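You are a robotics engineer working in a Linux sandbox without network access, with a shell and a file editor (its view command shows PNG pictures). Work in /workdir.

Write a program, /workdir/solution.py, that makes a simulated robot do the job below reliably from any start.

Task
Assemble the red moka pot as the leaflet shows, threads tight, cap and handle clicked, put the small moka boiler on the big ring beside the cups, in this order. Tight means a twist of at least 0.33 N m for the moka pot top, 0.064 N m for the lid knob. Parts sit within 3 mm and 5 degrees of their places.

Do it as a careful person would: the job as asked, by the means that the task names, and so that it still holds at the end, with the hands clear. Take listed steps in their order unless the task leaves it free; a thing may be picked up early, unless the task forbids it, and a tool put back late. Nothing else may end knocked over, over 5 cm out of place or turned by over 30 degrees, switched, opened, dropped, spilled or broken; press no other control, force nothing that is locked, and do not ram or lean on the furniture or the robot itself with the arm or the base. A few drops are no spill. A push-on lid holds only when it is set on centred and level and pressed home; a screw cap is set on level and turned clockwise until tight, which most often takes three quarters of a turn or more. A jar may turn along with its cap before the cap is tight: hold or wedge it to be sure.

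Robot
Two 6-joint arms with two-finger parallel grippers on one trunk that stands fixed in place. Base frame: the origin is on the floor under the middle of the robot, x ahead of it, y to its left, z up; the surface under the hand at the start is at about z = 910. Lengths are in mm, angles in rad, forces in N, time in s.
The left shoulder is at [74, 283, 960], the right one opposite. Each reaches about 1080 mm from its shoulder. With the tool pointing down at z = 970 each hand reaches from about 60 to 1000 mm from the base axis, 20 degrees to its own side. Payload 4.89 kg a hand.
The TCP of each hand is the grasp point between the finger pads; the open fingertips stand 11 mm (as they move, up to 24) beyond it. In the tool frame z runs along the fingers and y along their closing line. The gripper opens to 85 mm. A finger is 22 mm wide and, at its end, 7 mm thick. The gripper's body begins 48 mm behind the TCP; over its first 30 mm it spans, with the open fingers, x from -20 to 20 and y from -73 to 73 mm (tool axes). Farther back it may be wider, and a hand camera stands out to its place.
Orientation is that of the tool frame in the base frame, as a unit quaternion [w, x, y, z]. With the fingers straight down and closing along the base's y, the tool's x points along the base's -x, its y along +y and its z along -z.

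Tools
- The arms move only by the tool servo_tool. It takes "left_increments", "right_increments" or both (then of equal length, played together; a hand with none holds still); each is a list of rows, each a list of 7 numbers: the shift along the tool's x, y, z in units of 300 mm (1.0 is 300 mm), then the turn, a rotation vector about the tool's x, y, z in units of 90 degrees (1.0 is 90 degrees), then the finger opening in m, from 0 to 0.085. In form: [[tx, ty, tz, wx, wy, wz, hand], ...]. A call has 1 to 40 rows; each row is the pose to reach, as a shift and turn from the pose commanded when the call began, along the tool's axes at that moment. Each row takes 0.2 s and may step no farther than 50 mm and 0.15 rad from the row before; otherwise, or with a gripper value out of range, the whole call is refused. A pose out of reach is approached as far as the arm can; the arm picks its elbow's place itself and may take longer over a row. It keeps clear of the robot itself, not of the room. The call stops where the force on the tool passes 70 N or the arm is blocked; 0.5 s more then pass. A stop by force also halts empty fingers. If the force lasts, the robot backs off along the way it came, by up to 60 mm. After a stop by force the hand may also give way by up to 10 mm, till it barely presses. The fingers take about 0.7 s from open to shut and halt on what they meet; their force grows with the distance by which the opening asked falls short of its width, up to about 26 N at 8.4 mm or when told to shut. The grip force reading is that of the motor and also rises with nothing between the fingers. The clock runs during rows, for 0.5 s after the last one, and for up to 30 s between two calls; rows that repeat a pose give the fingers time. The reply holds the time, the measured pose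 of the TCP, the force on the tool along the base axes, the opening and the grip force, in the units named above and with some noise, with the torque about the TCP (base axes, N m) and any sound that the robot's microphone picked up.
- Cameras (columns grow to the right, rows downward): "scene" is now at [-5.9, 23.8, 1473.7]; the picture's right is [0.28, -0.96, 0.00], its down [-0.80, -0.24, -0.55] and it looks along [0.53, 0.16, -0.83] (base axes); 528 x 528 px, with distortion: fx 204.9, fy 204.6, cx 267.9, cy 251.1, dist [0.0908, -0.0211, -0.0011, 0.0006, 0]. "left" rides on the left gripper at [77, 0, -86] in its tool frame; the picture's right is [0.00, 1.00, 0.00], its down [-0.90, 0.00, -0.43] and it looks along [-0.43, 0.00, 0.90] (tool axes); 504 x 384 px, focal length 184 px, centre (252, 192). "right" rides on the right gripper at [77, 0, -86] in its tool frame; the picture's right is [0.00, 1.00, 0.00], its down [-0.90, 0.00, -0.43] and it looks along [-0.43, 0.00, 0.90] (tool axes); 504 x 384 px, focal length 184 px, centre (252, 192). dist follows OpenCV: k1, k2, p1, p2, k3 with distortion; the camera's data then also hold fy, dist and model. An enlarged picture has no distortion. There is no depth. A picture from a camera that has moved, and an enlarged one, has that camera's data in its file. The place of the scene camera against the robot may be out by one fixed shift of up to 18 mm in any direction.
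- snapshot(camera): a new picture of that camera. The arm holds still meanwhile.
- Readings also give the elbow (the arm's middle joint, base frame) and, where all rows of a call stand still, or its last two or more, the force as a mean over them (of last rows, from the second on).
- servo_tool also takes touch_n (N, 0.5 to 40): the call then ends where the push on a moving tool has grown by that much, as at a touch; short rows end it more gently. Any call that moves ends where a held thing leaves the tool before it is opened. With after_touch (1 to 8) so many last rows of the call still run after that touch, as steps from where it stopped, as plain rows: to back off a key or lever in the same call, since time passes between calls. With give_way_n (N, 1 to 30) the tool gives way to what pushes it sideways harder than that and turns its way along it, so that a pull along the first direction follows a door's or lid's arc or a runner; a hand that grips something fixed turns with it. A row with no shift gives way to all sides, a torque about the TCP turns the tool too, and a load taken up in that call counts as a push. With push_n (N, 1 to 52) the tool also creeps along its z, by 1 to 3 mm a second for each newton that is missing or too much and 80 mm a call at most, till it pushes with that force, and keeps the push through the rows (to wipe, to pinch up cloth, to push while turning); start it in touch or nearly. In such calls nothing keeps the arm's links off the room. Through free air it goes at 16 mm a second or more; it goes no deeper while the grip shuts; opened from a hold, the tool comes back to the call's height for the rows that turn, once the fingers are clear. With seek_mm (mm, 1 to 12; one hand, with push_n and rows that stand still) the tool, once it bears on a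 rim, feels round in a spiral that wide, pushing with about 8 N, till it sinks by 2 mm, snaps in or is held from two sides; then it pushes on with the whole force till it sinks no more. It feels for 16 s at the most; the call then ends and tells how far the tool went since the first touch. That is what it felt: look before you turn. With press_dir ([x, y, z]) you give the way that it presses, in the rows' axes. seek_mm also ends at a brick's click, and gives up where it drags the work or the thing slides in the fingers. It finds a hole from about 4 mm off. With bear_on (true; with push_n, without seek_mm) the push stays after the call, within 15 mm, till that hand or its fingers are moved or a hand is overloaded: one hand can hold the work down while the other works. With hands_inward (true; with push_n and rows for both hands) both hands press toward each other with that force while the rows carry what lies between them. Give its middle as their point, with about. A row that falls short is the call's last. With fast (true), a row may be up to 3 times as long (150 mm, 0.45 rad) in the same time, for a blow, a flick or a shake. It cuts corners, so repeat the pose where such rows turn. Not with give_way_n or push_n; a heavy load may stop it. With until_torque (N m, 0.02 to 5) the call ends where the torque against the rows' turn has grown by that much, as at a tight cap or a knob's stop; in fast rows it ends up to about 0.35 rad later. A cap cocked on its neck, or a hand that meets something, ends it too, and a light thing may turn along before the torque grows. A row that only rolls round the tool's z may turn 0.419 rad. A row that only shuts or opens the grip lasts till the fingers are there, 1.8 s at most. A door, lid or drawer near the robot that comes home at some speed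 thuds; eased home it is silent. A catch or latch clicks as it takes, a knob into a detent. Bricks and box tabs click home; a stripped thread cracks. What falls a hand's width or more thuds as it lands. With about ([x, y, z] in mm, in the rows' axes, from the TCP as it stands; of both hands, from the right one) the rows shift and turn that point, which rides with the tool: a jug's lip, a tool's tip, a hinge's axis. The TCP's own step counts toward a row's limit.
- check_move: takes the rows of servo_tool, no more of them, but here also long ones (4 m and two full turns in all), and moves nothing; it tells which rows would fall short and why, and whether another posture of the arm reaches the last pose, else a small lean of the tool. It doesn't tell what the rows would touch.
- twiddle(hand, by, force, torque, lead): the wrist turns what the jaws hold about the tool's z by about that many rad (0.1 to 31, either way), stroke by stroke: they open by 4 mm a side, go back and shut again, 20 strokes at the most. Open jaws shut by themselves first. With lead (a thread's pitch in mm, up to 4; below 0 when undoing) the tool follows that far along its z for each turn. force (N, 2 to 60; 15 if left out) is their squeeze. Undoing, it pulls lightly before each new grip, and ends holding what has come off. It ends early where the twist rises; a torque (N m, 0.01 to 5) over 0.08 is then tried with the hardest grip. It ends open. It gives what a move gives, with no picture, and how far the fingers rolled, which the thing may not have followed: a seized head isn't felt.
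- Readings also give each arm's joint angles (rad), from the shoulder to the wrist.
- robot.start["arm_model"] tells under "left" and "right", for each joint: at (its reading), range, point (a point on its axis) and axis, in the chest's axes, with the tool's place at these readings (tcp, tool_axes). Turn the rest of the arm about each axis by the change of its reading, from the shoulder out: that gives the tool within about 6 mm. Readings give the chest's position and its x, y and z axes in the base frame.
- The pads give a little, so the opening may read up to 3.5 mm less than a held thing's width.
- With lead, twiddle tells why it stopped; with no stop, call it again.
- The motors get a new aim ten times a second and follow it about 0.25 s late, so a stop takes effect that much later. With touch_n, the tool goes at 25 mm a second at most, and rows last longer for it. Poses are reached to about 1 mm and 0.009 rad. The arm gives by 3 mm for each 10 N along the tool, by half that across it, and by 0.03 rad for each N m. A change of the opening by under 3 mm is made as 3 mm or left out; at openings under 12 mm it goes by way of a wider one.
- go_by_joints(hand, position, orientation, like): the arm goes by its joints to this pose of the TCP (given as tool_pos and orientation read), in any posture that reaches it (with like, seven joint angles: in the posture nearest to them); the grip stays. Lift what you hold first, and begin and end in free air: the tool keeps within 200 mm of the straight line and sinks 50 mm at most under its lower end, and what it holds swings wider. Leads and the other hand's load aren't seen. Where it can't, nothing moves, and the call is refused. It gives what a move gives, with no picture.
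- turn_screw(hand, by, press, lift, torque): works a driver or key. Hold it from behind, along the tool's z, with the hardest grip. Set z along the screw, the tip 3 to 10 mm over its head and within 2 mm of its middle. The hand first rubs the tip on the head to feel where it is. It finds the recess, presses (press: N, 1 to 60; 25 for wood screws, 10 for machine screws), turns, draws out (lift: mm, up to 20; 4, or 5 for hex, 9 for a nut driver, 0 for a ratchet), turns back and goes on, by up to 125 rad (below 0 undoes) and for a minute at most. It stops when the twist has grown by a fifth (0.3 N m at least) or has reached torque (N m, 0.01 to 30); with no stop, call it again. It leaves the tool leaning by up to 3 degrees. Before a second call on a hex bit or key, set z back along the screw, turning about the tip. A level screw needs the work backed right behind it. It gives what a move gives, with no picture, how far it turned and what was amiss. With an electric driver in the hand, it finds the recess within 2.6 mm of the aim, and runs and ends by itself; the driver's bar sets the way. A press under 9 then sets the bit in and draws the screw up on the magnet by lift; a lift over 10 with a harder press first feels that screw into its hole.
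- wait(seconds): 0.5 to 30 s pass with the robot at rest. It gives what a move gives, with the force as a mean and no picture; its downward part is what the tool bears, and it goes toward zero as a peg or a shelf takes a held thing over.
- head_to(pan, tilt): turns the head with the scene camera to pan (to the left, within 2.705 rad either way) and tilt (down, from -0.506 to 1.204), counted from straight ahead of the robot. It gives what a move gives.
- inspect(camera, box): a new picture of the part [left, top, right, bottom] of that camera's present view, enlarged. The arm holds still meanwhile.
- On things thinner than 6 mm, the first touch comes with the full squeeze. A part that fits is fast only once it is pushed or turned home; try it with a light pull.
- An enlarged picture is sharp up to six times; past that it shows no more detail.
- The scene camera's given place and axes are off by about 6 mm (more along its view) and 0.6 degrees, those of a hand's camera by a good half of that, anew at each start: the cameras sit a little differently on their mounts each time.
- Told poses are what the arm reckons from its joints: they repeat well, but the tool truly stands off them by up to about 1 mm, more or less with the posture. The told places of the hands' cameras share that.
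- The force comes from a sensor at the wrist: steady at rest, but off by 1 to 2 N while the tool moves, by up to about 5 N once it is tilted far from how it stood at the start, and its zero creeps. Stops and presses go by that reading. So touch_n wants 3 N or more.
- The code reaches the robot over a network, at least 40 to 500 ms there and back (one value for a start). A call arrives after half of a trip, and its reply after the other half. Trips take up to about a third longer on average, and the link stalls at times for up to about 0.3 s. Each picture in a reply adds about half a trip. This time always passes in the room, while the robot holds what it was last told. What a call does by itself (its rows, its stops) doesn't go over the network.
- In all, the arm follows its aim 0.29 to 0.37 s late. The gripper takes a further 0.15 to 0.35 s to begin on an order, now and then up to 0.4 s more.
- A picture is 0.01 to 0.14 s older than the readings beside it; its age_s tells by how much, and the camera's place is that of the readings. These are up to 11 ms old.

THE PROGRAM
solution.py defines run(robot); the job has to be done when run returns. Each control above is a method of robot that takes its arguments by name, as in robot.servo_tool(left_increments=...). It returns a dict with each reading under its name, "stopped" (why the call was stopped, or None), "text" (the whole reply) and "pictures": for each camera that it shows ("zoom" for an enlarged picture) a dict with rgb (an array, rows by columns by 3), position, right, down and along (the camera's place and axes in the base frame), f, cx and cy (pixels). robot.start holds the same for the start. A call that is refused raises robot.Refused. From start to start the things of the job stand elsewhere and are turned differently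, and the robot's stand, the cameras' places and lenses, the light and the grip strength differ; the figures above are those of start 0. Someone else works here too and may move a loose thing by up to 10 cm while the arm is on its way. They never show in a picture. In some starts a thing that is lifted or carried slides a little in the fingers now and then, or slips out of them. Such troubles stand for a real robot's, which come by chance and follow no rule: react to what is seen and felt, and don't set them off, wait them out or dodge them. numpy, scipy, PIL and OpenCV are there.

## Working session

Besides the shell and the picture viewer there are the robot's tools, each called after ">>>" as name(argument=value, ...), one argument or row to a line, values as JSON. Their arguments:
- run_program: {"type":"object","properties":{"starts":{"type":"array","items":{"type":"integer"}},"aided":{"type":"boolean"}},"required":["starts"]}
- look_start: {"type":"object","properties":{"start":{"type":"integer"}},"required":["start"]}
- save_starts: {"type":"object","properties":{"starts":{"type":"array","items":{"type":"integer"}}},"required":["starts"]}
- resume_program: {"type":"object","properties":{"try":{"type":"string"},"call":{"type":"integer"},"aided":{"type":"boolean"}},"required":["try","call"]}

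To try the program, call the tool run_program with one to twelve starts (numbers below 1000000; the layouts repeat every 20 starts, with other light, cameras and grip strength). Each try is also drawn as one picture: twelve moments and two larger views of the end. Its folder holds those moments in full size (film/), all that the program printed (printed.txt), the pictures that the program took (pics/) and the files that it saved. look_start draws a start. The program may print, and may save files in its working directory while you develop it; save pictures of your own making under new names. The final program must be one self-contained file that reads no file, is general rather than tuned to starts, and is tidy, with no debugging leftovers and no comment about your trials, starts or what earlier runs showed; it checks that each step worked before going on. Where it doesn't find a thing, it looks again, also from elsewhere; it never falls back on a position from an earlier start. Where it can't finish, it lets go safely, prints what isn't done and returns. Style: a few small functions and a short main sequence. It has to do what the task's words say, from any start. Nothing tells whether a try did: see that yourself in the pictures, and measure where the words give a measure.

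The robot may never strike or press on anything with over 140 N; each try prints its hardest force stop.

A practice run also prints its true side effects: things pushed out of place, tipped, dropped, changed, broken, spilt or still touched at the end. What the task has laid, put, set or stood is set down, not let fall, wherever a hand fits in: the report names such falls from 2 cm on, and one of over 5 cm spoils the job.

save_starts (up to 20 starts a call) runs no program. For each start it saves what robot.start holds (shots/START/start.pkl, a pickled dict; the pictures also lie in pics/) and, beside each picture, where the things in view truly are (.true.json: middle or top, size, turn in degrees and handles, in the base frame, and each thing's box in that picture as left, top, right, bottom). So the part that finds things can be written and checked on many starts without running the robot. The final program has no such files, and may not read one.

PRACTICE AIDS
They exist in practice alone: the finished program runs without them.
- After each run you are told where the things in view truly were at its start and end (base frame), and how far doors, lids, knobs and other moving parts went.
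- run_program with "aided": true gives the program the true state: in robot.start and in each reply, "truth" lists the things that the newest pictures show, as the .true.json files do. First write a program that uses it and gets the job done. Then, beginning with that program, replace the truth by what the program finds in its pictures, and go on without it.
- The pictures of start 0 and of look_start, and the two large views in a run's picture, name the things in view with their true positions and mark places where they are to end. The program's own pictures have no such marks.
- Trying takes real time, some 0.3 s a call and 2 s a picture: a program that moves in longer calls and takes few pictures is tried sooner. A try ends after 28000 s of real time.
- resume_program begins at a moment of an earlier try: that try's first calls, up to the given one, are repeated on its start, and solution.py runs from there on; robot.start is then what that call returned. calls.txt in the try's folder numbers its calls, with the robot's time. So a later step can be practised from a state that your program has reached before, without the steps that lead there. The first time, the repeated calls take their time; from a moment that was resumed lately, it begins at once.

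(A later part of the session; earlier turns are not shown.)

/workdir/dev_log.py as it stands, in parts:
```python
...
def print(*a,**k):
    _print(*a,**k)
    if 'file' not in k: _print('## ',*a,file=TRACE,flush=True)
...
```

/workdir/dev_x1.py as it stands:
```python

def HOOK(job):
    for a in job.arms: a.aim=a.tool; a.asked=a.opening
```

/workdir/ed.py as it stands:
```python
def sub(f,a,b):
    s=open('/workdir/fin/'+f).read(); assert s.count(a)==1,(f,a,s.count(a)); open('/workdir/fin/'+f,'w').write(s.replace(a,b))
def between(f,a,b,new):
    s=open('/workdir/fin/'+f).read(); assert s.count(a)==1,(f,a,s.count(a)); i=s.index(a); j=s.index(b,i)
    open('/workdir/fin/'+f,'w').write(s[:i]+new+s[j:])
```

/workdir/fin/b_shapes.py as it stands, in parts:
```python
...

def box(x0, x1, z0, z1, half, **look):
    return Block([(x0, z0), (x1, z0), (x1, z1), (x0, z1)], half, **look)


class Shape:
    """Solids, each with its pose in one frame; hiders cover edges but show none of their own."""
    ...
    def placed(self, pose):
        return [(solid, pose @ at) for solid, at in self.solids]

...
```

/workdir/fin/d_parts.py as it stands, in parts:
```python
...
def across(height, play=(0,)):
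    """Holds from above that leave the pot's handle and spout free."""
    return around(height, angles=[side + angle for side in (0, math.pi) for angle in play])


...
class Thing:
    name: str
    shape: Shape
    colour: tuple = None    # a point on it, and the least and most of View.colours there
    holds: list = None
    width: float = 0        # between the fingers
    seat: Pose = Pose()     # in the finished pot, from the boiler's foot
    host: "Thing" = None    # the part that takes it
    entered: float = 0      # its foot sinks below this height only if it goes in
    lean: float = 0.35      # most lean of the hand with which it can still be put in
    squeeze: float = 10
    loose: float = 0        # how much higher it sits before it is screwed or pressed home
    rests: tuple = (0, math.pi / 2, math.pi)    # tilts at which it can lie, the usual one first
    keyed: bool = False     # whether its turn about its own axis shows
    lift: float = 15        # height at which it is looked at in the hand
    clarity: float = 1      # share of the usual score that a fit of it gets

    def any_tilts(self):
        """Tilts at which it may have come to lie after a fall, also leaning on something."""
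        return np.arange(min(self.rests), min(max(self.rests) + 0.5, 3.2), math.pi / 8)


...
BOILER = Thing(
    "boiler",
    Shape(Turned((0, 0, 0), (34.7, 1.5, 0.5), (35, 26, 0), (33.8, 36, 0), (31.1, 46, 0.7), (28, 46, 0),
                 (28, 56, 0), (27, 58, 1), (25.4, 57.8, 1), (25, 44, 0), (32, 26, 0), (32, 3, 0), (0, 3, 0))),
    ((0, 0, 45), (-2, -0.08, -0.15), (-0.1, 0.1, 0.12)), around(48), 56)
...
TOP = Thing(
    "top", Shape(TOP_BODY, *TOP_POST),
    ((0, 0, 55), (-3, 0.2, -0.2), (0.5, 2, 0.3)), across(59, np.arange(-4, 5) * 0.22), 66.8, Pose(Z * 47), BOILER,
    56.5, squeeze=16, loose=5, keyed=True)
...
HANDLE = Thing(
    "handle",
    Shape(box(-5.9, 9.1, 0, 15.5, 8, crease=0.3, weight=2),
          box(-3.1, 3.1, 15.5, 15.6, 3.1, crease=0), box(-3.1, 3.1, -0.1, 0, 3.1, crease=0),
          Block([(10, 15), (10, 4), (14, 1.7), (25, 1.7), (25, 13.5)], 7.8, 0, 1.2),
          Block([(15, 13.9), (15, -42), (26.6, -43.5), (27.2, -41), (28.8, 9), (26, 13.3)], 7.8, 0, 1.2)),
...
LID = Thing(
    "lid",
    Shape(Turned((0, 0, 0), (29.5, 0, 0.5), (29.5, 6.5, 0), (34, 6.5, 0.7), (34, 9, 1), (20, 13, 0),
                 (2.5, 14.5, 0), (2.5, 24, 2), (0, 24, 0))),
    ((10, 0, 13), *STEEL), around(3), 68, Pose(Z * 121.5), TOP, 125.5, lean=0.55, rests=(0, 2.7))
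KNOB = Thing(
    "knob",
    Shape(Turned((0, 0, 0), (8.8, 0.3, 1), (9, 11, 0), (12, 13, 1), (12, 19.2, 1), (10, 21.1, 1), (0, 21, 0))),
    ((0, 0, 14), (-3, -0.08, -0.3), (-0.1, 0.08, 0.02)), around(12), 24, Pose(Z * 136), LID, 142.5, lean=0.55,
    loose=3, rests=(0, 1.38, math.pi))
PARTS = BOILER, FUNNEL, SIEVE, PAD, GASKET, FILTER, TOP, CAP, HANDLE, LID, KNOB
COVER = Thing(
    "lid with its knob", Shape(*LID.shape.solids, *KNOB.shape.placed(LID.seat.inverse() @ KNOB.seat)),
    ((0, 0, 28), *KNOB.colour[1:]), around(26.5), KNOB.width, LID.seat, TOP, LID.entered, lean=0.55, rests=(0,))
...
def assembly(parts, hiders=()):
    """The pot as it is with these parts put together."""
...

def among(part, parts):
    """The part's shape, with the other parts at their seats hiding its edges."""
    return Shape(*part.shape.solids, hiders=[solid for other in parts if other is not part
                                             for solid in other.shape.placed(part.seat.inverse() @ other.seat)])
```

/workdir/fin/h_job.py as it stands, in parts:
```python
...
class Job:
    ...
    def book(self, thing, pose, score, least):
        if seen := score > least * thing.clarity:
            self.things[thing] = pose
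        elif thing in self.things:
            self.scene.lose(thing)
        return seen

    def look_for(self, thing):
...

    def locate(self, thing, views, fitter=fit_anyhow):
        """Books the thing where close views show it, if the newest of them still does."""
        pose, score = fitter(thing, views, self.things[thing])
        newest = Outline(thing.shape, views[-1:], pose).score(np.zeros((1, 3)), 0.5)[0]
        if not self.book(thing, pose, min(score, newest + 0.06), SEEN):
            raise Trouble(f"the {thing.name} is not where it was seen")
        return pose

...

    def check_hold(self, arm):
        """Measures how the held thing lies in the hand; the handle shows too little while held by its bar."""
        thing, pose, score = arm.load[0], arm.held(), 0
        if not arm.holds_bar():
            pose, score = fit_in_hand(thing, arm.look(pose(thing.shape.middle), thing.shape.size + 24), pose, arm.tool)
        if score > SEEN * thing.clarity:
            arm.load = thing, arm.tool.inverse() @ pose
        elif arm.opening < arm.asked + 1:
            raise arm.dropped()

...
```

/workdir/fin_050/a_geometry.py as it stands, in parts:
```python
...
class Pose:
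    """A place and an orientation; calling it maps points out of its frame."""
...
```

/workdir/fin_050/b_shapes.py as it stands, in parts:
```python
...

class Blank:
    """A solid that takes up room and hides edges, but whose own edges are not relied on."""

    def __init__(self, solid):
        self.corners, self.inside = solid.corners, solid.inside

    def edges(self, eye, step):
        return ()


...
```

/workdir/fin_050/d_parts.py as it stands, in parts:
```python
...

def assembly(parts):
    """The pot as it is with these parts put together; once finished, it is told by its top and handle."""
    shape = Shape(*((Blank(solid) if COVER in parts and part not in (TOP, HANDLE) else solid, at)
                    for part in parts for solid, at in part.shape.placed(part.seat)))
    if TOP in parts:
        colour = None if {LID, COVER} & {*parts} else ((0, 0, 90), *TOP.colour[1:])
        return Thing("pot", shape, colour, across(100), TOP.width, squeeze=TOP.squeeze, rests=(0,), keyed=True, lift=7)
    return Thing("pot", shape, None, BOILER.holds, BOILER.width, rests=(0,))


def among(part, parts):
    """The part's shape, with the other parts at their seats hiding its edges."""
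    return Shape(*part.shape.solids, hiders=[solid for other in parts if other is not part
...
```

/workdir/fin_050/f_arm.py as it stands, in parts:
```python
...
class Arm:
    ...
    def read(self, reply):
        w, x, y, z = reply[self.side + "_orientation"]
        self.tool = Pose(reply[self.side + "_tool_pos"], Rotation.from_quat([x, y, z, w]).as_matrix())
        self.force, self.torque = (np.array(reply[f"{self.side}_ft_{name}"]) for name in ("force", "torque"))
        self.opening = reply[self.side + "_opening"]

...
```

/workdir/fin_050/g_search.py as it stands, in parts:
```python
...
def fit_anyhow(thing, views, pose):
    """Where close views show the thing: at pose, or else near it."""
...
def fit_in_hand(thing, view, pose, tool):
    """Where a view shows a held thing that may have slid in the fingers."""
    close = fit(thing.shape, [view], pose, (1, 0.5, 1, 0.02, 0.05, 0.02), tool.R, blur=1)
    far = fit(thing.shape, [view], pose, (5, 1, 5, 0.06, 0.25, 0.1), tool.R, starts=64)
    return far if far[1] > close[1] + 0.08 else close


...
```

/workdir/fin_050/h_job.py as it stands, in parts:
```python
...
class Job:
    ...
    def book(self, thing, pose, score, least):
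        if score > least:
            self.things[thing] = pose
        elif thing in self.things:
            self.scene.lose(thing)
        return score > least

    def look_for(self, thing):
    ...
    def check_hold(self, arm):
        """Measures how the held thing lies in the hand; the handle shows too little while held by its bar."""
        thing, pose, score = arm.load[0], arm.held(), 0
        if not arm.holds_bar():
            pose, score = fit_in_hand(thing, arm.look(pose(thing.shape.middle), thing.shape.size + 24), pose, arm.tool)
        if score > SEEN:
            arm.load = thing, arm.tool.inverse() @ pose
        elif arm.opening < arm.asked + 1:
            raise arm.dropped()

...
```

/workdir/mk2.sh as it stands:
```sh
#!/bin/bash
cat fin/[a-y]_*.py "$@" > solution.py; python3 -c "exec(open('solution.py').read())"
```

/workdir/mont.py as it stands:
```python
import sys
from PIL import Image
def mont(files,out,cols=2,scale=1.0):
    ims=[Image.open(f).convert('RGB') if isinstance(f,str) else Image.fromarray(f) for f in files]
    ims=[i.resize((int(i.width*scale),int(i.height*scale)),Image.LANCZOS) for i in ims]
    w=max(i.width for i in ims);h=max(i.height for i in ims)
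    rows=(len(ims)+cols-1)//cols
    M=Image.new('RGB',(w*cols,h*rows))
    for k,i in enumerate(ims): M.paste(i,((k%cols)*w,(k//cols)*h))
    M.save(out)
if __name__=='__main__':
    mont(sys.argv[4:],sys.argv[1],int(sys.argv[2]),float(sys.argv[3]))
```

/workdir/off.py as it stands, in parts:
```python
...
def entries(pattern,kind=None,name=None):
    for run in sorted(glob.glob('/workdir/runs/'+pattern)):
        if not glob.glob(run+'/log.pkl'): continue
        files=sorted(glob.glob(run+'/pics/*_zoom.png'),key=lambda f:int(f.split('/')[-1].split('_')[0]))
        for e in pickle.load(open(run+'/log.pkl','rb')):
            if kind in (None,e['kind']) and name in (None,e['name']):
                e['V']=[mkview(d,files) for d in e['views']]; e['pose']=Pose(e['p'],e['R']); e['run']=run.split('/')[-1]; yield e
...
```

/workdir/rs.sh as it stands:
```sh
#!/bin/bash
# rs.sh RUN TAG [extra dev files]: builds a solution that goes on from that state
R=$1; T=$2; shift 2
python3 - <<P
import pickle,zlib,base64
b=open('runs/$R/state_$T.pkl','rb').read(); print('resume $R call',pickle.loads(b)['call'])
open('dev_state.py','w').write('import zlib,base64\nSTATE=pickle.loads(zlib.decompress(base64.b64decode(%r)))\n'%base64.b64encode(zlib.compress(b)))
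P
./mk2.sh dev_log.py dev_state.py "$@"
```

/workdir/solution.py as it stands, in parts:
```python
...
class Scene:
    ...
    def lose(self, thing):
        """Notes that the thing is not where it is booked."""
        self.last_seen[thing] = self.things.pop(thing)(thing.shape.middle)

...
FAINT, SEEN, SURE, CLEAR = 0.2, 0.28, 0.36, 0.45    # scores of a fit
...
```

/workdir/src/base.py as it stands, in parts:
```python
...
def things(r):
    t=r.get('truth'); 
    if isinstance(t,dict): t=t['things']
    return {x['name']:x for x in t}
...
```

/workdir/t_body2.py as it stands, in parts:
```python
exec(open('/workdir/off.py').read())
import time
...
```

```bash
cd /workdir && export OMP_NUM_THREADS=1 OPENBLAS_NUM_THREADS=1 && cat > t_body3.py <<'E'
exec(open('/workdir/off.py').read())
class Faint:
    def __init__(s,solid,w): s.solid,s.w,s.corners,s.inside=solid,w,solid.corners,solid.inside
    def edges(s,eye,step): return ((P,T,W*s.w) for P,T,W in s.solid.edges(eye,step) if s.w)
def variant(w):
    return Shape(*((solid if part not in w else Faint(solid,w[part]), at) for part in PARTS for solid, at in part.shape.placed(part.seat)))
VAR={'full':variant({}),'w.5':variant({LID:.5,KNOB:.5}),'w.3':variant({LID:.3,KNOB:.3}),'w.3B':variant({LID:.3,KNOB:.3,BOILER:.3}),'w.3BH':variant({LID:.3,KNOB:.3,BOILER:.3,HANDLE:.5})}
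pot=assembly([*PARTS[:9],COVER])
for pat in sys.argv[1:]:
  last=None
  for e in entries(pat,name='pot'):
    new=e['run']>='048'
    if e.get('built')==(10 if new else 11) and e['kind'] in('fit_anyhow','check_hold') and last!=(e['run'],e['call']):
        last=(e['run'],e['call']); p0=Pose(e['p0'],e['R0'])
        if p0.tilt>0.1: continue
        out=[]; t=e['truth']
        for k,s in VAR.items():
            pot.shape=s
            if e['kind']=='fit_anyhow': q,sc=fit_anyhow(pot,e['V'],p0)
            else: q,sc=fit_in_hand(pot,e['V'][0],p0,e['V'][0].hand[0])
            out.append(f"{k} {sc:.2f} ({q.p[0]-t['centre'][0]:.0f},{q.p[1]-t['centre'][1]:.0f},{math.degrees(q.tilt):.1f})")
        print(e['run'][4:],e['kind'][:5],'hob' if p0.p[0]>660 and p0.p[1]<-100 else '   ',*out,flush=True)
E
(timeout 570 python3 t_body3.py '047_start125' '047_start118' > o1.txt &  timeout 570 python3 t_body3.py '050_*' 047_start113 047_start136 > o2.txt; wait); cat o1.txt o2.txt
```

```text
start125 fit_a     full 0.43 (-0,-2,1.1) w.5 0.43 (-1,-2,1.2) w.3 0.43 (-1,-2,1.2) w.3B 0.46 (-1,-2,1.2) w.3BH 0.43 (-0,-2,1.2)
start125 check     full 0.43 (2,-2,0.6) w.5 0.41 (2,-2,0.6) w.3 0.41 (2,-2,0.6) w.3B 0.42 (2,-3,0.6) w.3BH 0.44 (2,-3,0.5)
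start125 fit_a     full 0.34 (3,-3,2.9) w.5 0.39 (3,-3,2.9) w.3 0.42 (3,-3,2.9) w.3B 0.42 (3,-3,2.9) w.3BH 0.37 (3,-3,3.0)
start125 check     full 0.28 (4,-2,3.7) w.5 0.28 (4,-2,3.6) w.3 0.28 (4,-2,3.6) w.3B 0.28 (2,-1,2.6) w.3BH 0.28 (2,-1,2.6)
start125 check hob full 0.27 (3,-3,1.0) w.5 0.30 (3,-3,1.0) w.3 0.32 (3,-3,1.2) w.3B 0.36 (3,-3,1.3) w.3BH 0.36 (3,-3,1.3)
start125 fit_a hob full 0.31 (32,-12,12.1) w.5 0.25 (1,-3,0.2) w.3 0.27 (1,-3,0.2) w.3B 0.28 (1,-3,0.6) w.3BH 0.28 (1,-3,0.2)
start118 fit_a     full 0.32 (-1,3,0.6) w.5 0.36 (-1,3,0.6) w.3 0.36 (-1,3,0.6) w.3B 0.38 (-2,3,0.7) w.3BH 0.32 (-2,3,0.8)
start118 fit_a     full 0.37 (-1,2,0.5) w.5 0.36 (-2,3,0.5) w.3 0.36 (-2,3,0.4) w.3B 0.37 (-2,3,0.5) w.3BH 0.36 (-2,3,0.5)
start118 check     full 0.38 (-2,2,0.5) w.5 0.37 (-2,2,0.6) w.3 0.37 (-2,2,0.8) w.3B 0.39 (-2,2,0.7) w.3BH 0.39 (-2,2,0.7)
start118 check hob full 0.36 (0,2,0.9) w.5 0.34 (1,2,0.9) w.3 0.33 (1,2,0.9) w.3B 0.37 (1,2,0.9) w.3BH 0.37 (1,2,0.9)
start118 fit_a hob full 0.43 (-1,2,0.3) w.5 0.40 (-1,2,0.4) w.3 0.38 (-1,2,0.4) w.3B 0.41 (-1,2,0.3) w.3BH 0.41 (-1,2,0.4)
start119 fit_a     full 0.36 (0,1,0.1) w.5 0.39 (0,1,0.2) w.3 0.41 (0,1,0.2) w.3B 0.42 (-0,1,0.2) w.3BH 0.39 (0,1,0.2)
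start119 fit_a     full 0.36 (-1,3,0.4) w.5 0.36 (-1,3,0.4) w.3 0.36 (-1,3,0.4) w.3B 0.38 (-1,3,0.5) w.3BH 0.36 (-1,3,0.6)
start119 check     full 0.25 (-0,3,0.4) w.5 0.26 (-0,3,0.3) w.3 0.27 (0,3,0.5) w.3B 0.28 (0,3,0.6) w.3BH 0.27 (-1,3,0.6)
start119 check hob full 0.32 (-0,2,0.3) w.5 0.32 (-0,2,0.4) w.3 0.32 (-1,2,0.1) w.3B 0.34 (-1,2,0.1) w.3BH 0.38 (-1,2,0.2)
start119 fit_a hob full 0.33 (-0,3,0.3) w.5 0.30 (-0,3,0.3) w.3 0.29 (-0,2,0.4) w.3B 0.30 (-0,3,0.4) w.3BH 0.32 (-0,3,0.4)
start113 fit_a     full 0.36 (2,1,0.3) w.5 0.35 (3,2,0.9) w.3 0.36 (3,2,0.9) w.3B 0.37 (3,3,1.0) w.3BH 0.36 (4,3,1.0)
start113 check     full 0.38 (2,1,0.2) w.5 0.39 (2,1,0.2) w.3 0.39 (2,1,0.2) w.3B 0.39 (2,1,0.2) w.3BH 0.39 (2,1,0.2)
start113 check hob full 0.33 (0,-1,0.6) w.5 0.30 (-1,-2,1.2) w.3 0.29 (-1,-2,1.3) w.3B 0.30 (-1,-3,1.3) w.3BH 0.33 (-1,-2,1.3)
start113 fit_a hob full 0.30 (-0,-2,0.5) w.5 0.27 (-0,-2,0.5) w.3 0.26 (-3,-3,1.6) w.3B 0.28 (-3,-3,1.7) w.3BH 0.30 (-2,-3,1.3)
```

```bash
cd /workdir && cp fin_050/*.py fin/ && cat > e1.py <<'E'
from ed import *
between('b_shapes.py','class Blank:','def box(','''class Faint:
    """A solid whose edges count for less."""

    def __init__(self, solid):
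        self.solid, self.corners, self.inside = solid, solid.corners, solid.inside

    def edges(self, eye, step):
        return ((points, tangents, 0.4 * weights) for points, tangents, weights in self.solid.edges(eye, step))


''')
sub('d_parts.py','''    lift: float = 15        # height at which it is looked at in the hand
''','''    lift: float = 15        # height at which it is looked at in the hand
    clarity: float = 1      # share of the usual score that is asked of its fits
''')
between('d_parts.py','def assembly(parts):','def among(','''def assembly(parts):
    """The pot made of these parts. Once finished it is told mainly by its top and handle, as the lid may shift."""
    shape = Shape(*((Faint(solid) if COVER in parts and part not in (TOP, HANDLE) else solid, at)
                    for part in parts for solid, at in part.shape.placed(part.seat)))
    if TOP in parts:
        colour = None if {LID, COVER} & {*parts} else ((0, 0, 90), *TOP.colour[1:])
        return Thing("pot", shape, colour, across(100), TOP.width, squeeze=TOP.squeeze, rests=(0,), keyed=True, lift=7,
                     clarity=0.7 if HANDLE in parts else 1)
    return Thing("pot", shape, None, BOILER.holds, BOILER.width, rests=(0,))


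''')
sub('h_job.py','''        if score > least:
            self.things[thing] = pose
        elif thing in self.things:
            self.scene.lose(thing)
        return score > least
''','''        if seen := score > least * thing.clarity:
            self.things[thing] = pose
        elif thing in self.things:
            self.scene.lose(thing)
        return seen
''')
sub('h_job.py','''        if score > SEEN:
            arm.load = thing,''','''        if score > SEEN * thing.clarity:
            arm.load = thing,''')
E
python3 e1.py && rm e1.py && ./mk2.sh && awk 'length>120' solution.py; ./rs.sh 050_start119 g dev_x1.py; head -5 runs/050_start119/calls.txt; sed -n 638,644p runs/050_start119/calls.txt | cut -c1-150
```

```text
resume 050_start119 call 641
1 1.3 s servo_tool
2 2.7 s servo_tool
3 6.3 s servo_tool
4 8.4 s servo_tool
5 8.6 s inspect
638 1037.8 s servo_tool
639 1039.2 s servo_tool
640 1040.4 s servo_tool
641 1041.9 s servo_tool
642 1045.5 s servo_tool
643 1046.6 s servo_tool
644 1048.2 s servo_tool
```

```bash
cd /workdir && ./rs.sh 047_start125 g dev_x1.py
```

```text
resume 047_start125 call 562
```

>>> resume_program(
  try="047_start125",
  call=562,
  aided=true,
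)

```text
start 125: the program ran to its end; ended at 1207 s after 131 calls; force stops 0; side effects: none; picture: runs/051_start125/film.png
truly, at the start (base frame, mm): small moka boiler middle [415.0, 10.0, 939.0], turned -165.0 degrees; moka pot funnel middle [507.0, 121.0, 936.0], turned 11.0 degrees; sieve insert middle [401.0, 115.0, 918.0], turned 29.0 degrees; coffee pad middle [312.0, 64.0, 916.0], turned 49.0 degrees; rubber gasket middle [355.0, 349.0, 929.0], turned -95.0 degrees; filter disc middle [345.0, 250.0, 928.0], turned -95.0 degrees; moka pot lid middle [537.0, -219.0, 924.0], turned 15.0 degrees; moka pot top middle [403.0, -236.0, 958.0], turned 18.0 degrees; splash cap middle [370.0, -67.0, 926.0], turned -158.0 degrees; moka pot handle middle [337.0, -161.0, 926.0], turned -90.0 degrees; lid knob middle [313.0, -27.0, 920.0], turned 154.0 degrees; big ring beside the cups top [695.0, -245.0, 912.0], turned -90.0 degrees; saucer middle [630.0, 210.0, 918.0], turned -90.0 degrees; long beech board middle [395.0, 295.0, 924.0], turned -95.0 degrees; espresso cup middle [595.0, 30.0, 938.0], turned 150.0 degrees; short beech board middle [390.0, -175.0, 914.0], turned -90.0 degrees
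truly, at the end (base frame, mm): small moka boiler middle [696.0, -244.0, 941.0], turned 174.0 degrees; moka pot funnel middle [695.0, -247.0, 946.0], turned -11.0 degrees; sieve insert middle [694.0, -247.0, 960.0], turned 79.0 degrees; coffee pad middle [694.0, -247.0, 961.0], turned 29.0 degrees; rubber gasket middle [695.0, -247.0, 972.0], turned -118.0 degrees; filter disc middle [694.0, -247.0, 974.0], turned -119.0 degrees; moka pot lid middle [695.0, -246.0, 1045.0], turned -43.0 degrees; moka pot top middle [691.0, -245.0, 999.0], turned 164.0 degrees; splash cap middle [695.0, -246.0, 1022.0], turned 126.0 degrees; moka pot handle middle [645.0, -232.0, 1004.0], turned 164.0 degrees; lid knob middle [695.0, -246.0, 1058.0], turned -142.0 degrees; big ring beside the cups top [695.0, -245.0, 912.0], turned -90.0 degrees; moka pot leaflet middle [396.0, -575.0, 1043.0], turned -97.0 degrees; espresso maker lid middle [860.0, -528.0, 1080.0], turned to -0.0 degrees (shut 0.0, open 108.0); kitchen scale tare button middle [614.0, 485.0, 929.0], slid to -0.0 (shut 0.0, open 2.0)
truly, parts that move: kitchen scale tare button slides from 0 (shut) to 2 (open) mm: -0 at the start, -0 to -0 on the way, -0 at the end; espresso maker lid turns from 0 (shut) to 108 (open) degrees: -0 at the start, -0 to -0 on the way, -0 at the end; swing-top jar lid turns from 0 (shut) to 192 (open) degrees: 192 at the start, 192 to 192 on the way, 192 at the end; front left ring knob turns from 0 (shut) to 285 (open) degrees: 0 at the start, 0 to 0 on the way, 0 at the end; rear left ring knob turns from 0 (shut) to 285 (open) degrees: 0 at the start, 0 to 0 on the way, 0 at the end; timer dial turns from 0 (shut) to 300 (open) degrees: 0 at the start, 0 to 0 on the way, 0 at the end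; top cutlery unit drawer slides from 0 (shut) to 475 (open) mm: 0 at the start, 0 to 0 on the way, 0 at the end; pantry cupboard drawer slides from 0 (shut) to 475 (open) mm: 0 at the start, 0 to 0 on the way, 0 at the end
Trouble: the load has touched something on the way
Trouble: the lid has shifted
The moka pot is assembled and stands on the ring.
real 1713 cpu 128
```

```bash
cd /workdir && rm -rf fin_051 && cp -r fin fin_051 && ./mk2.sh dev_log.py && df -h /workdir | tail -1 && du -sh runs
```

```text
/dev/vda        252G  5.3G   76G   7% /
3.9G	runs
```

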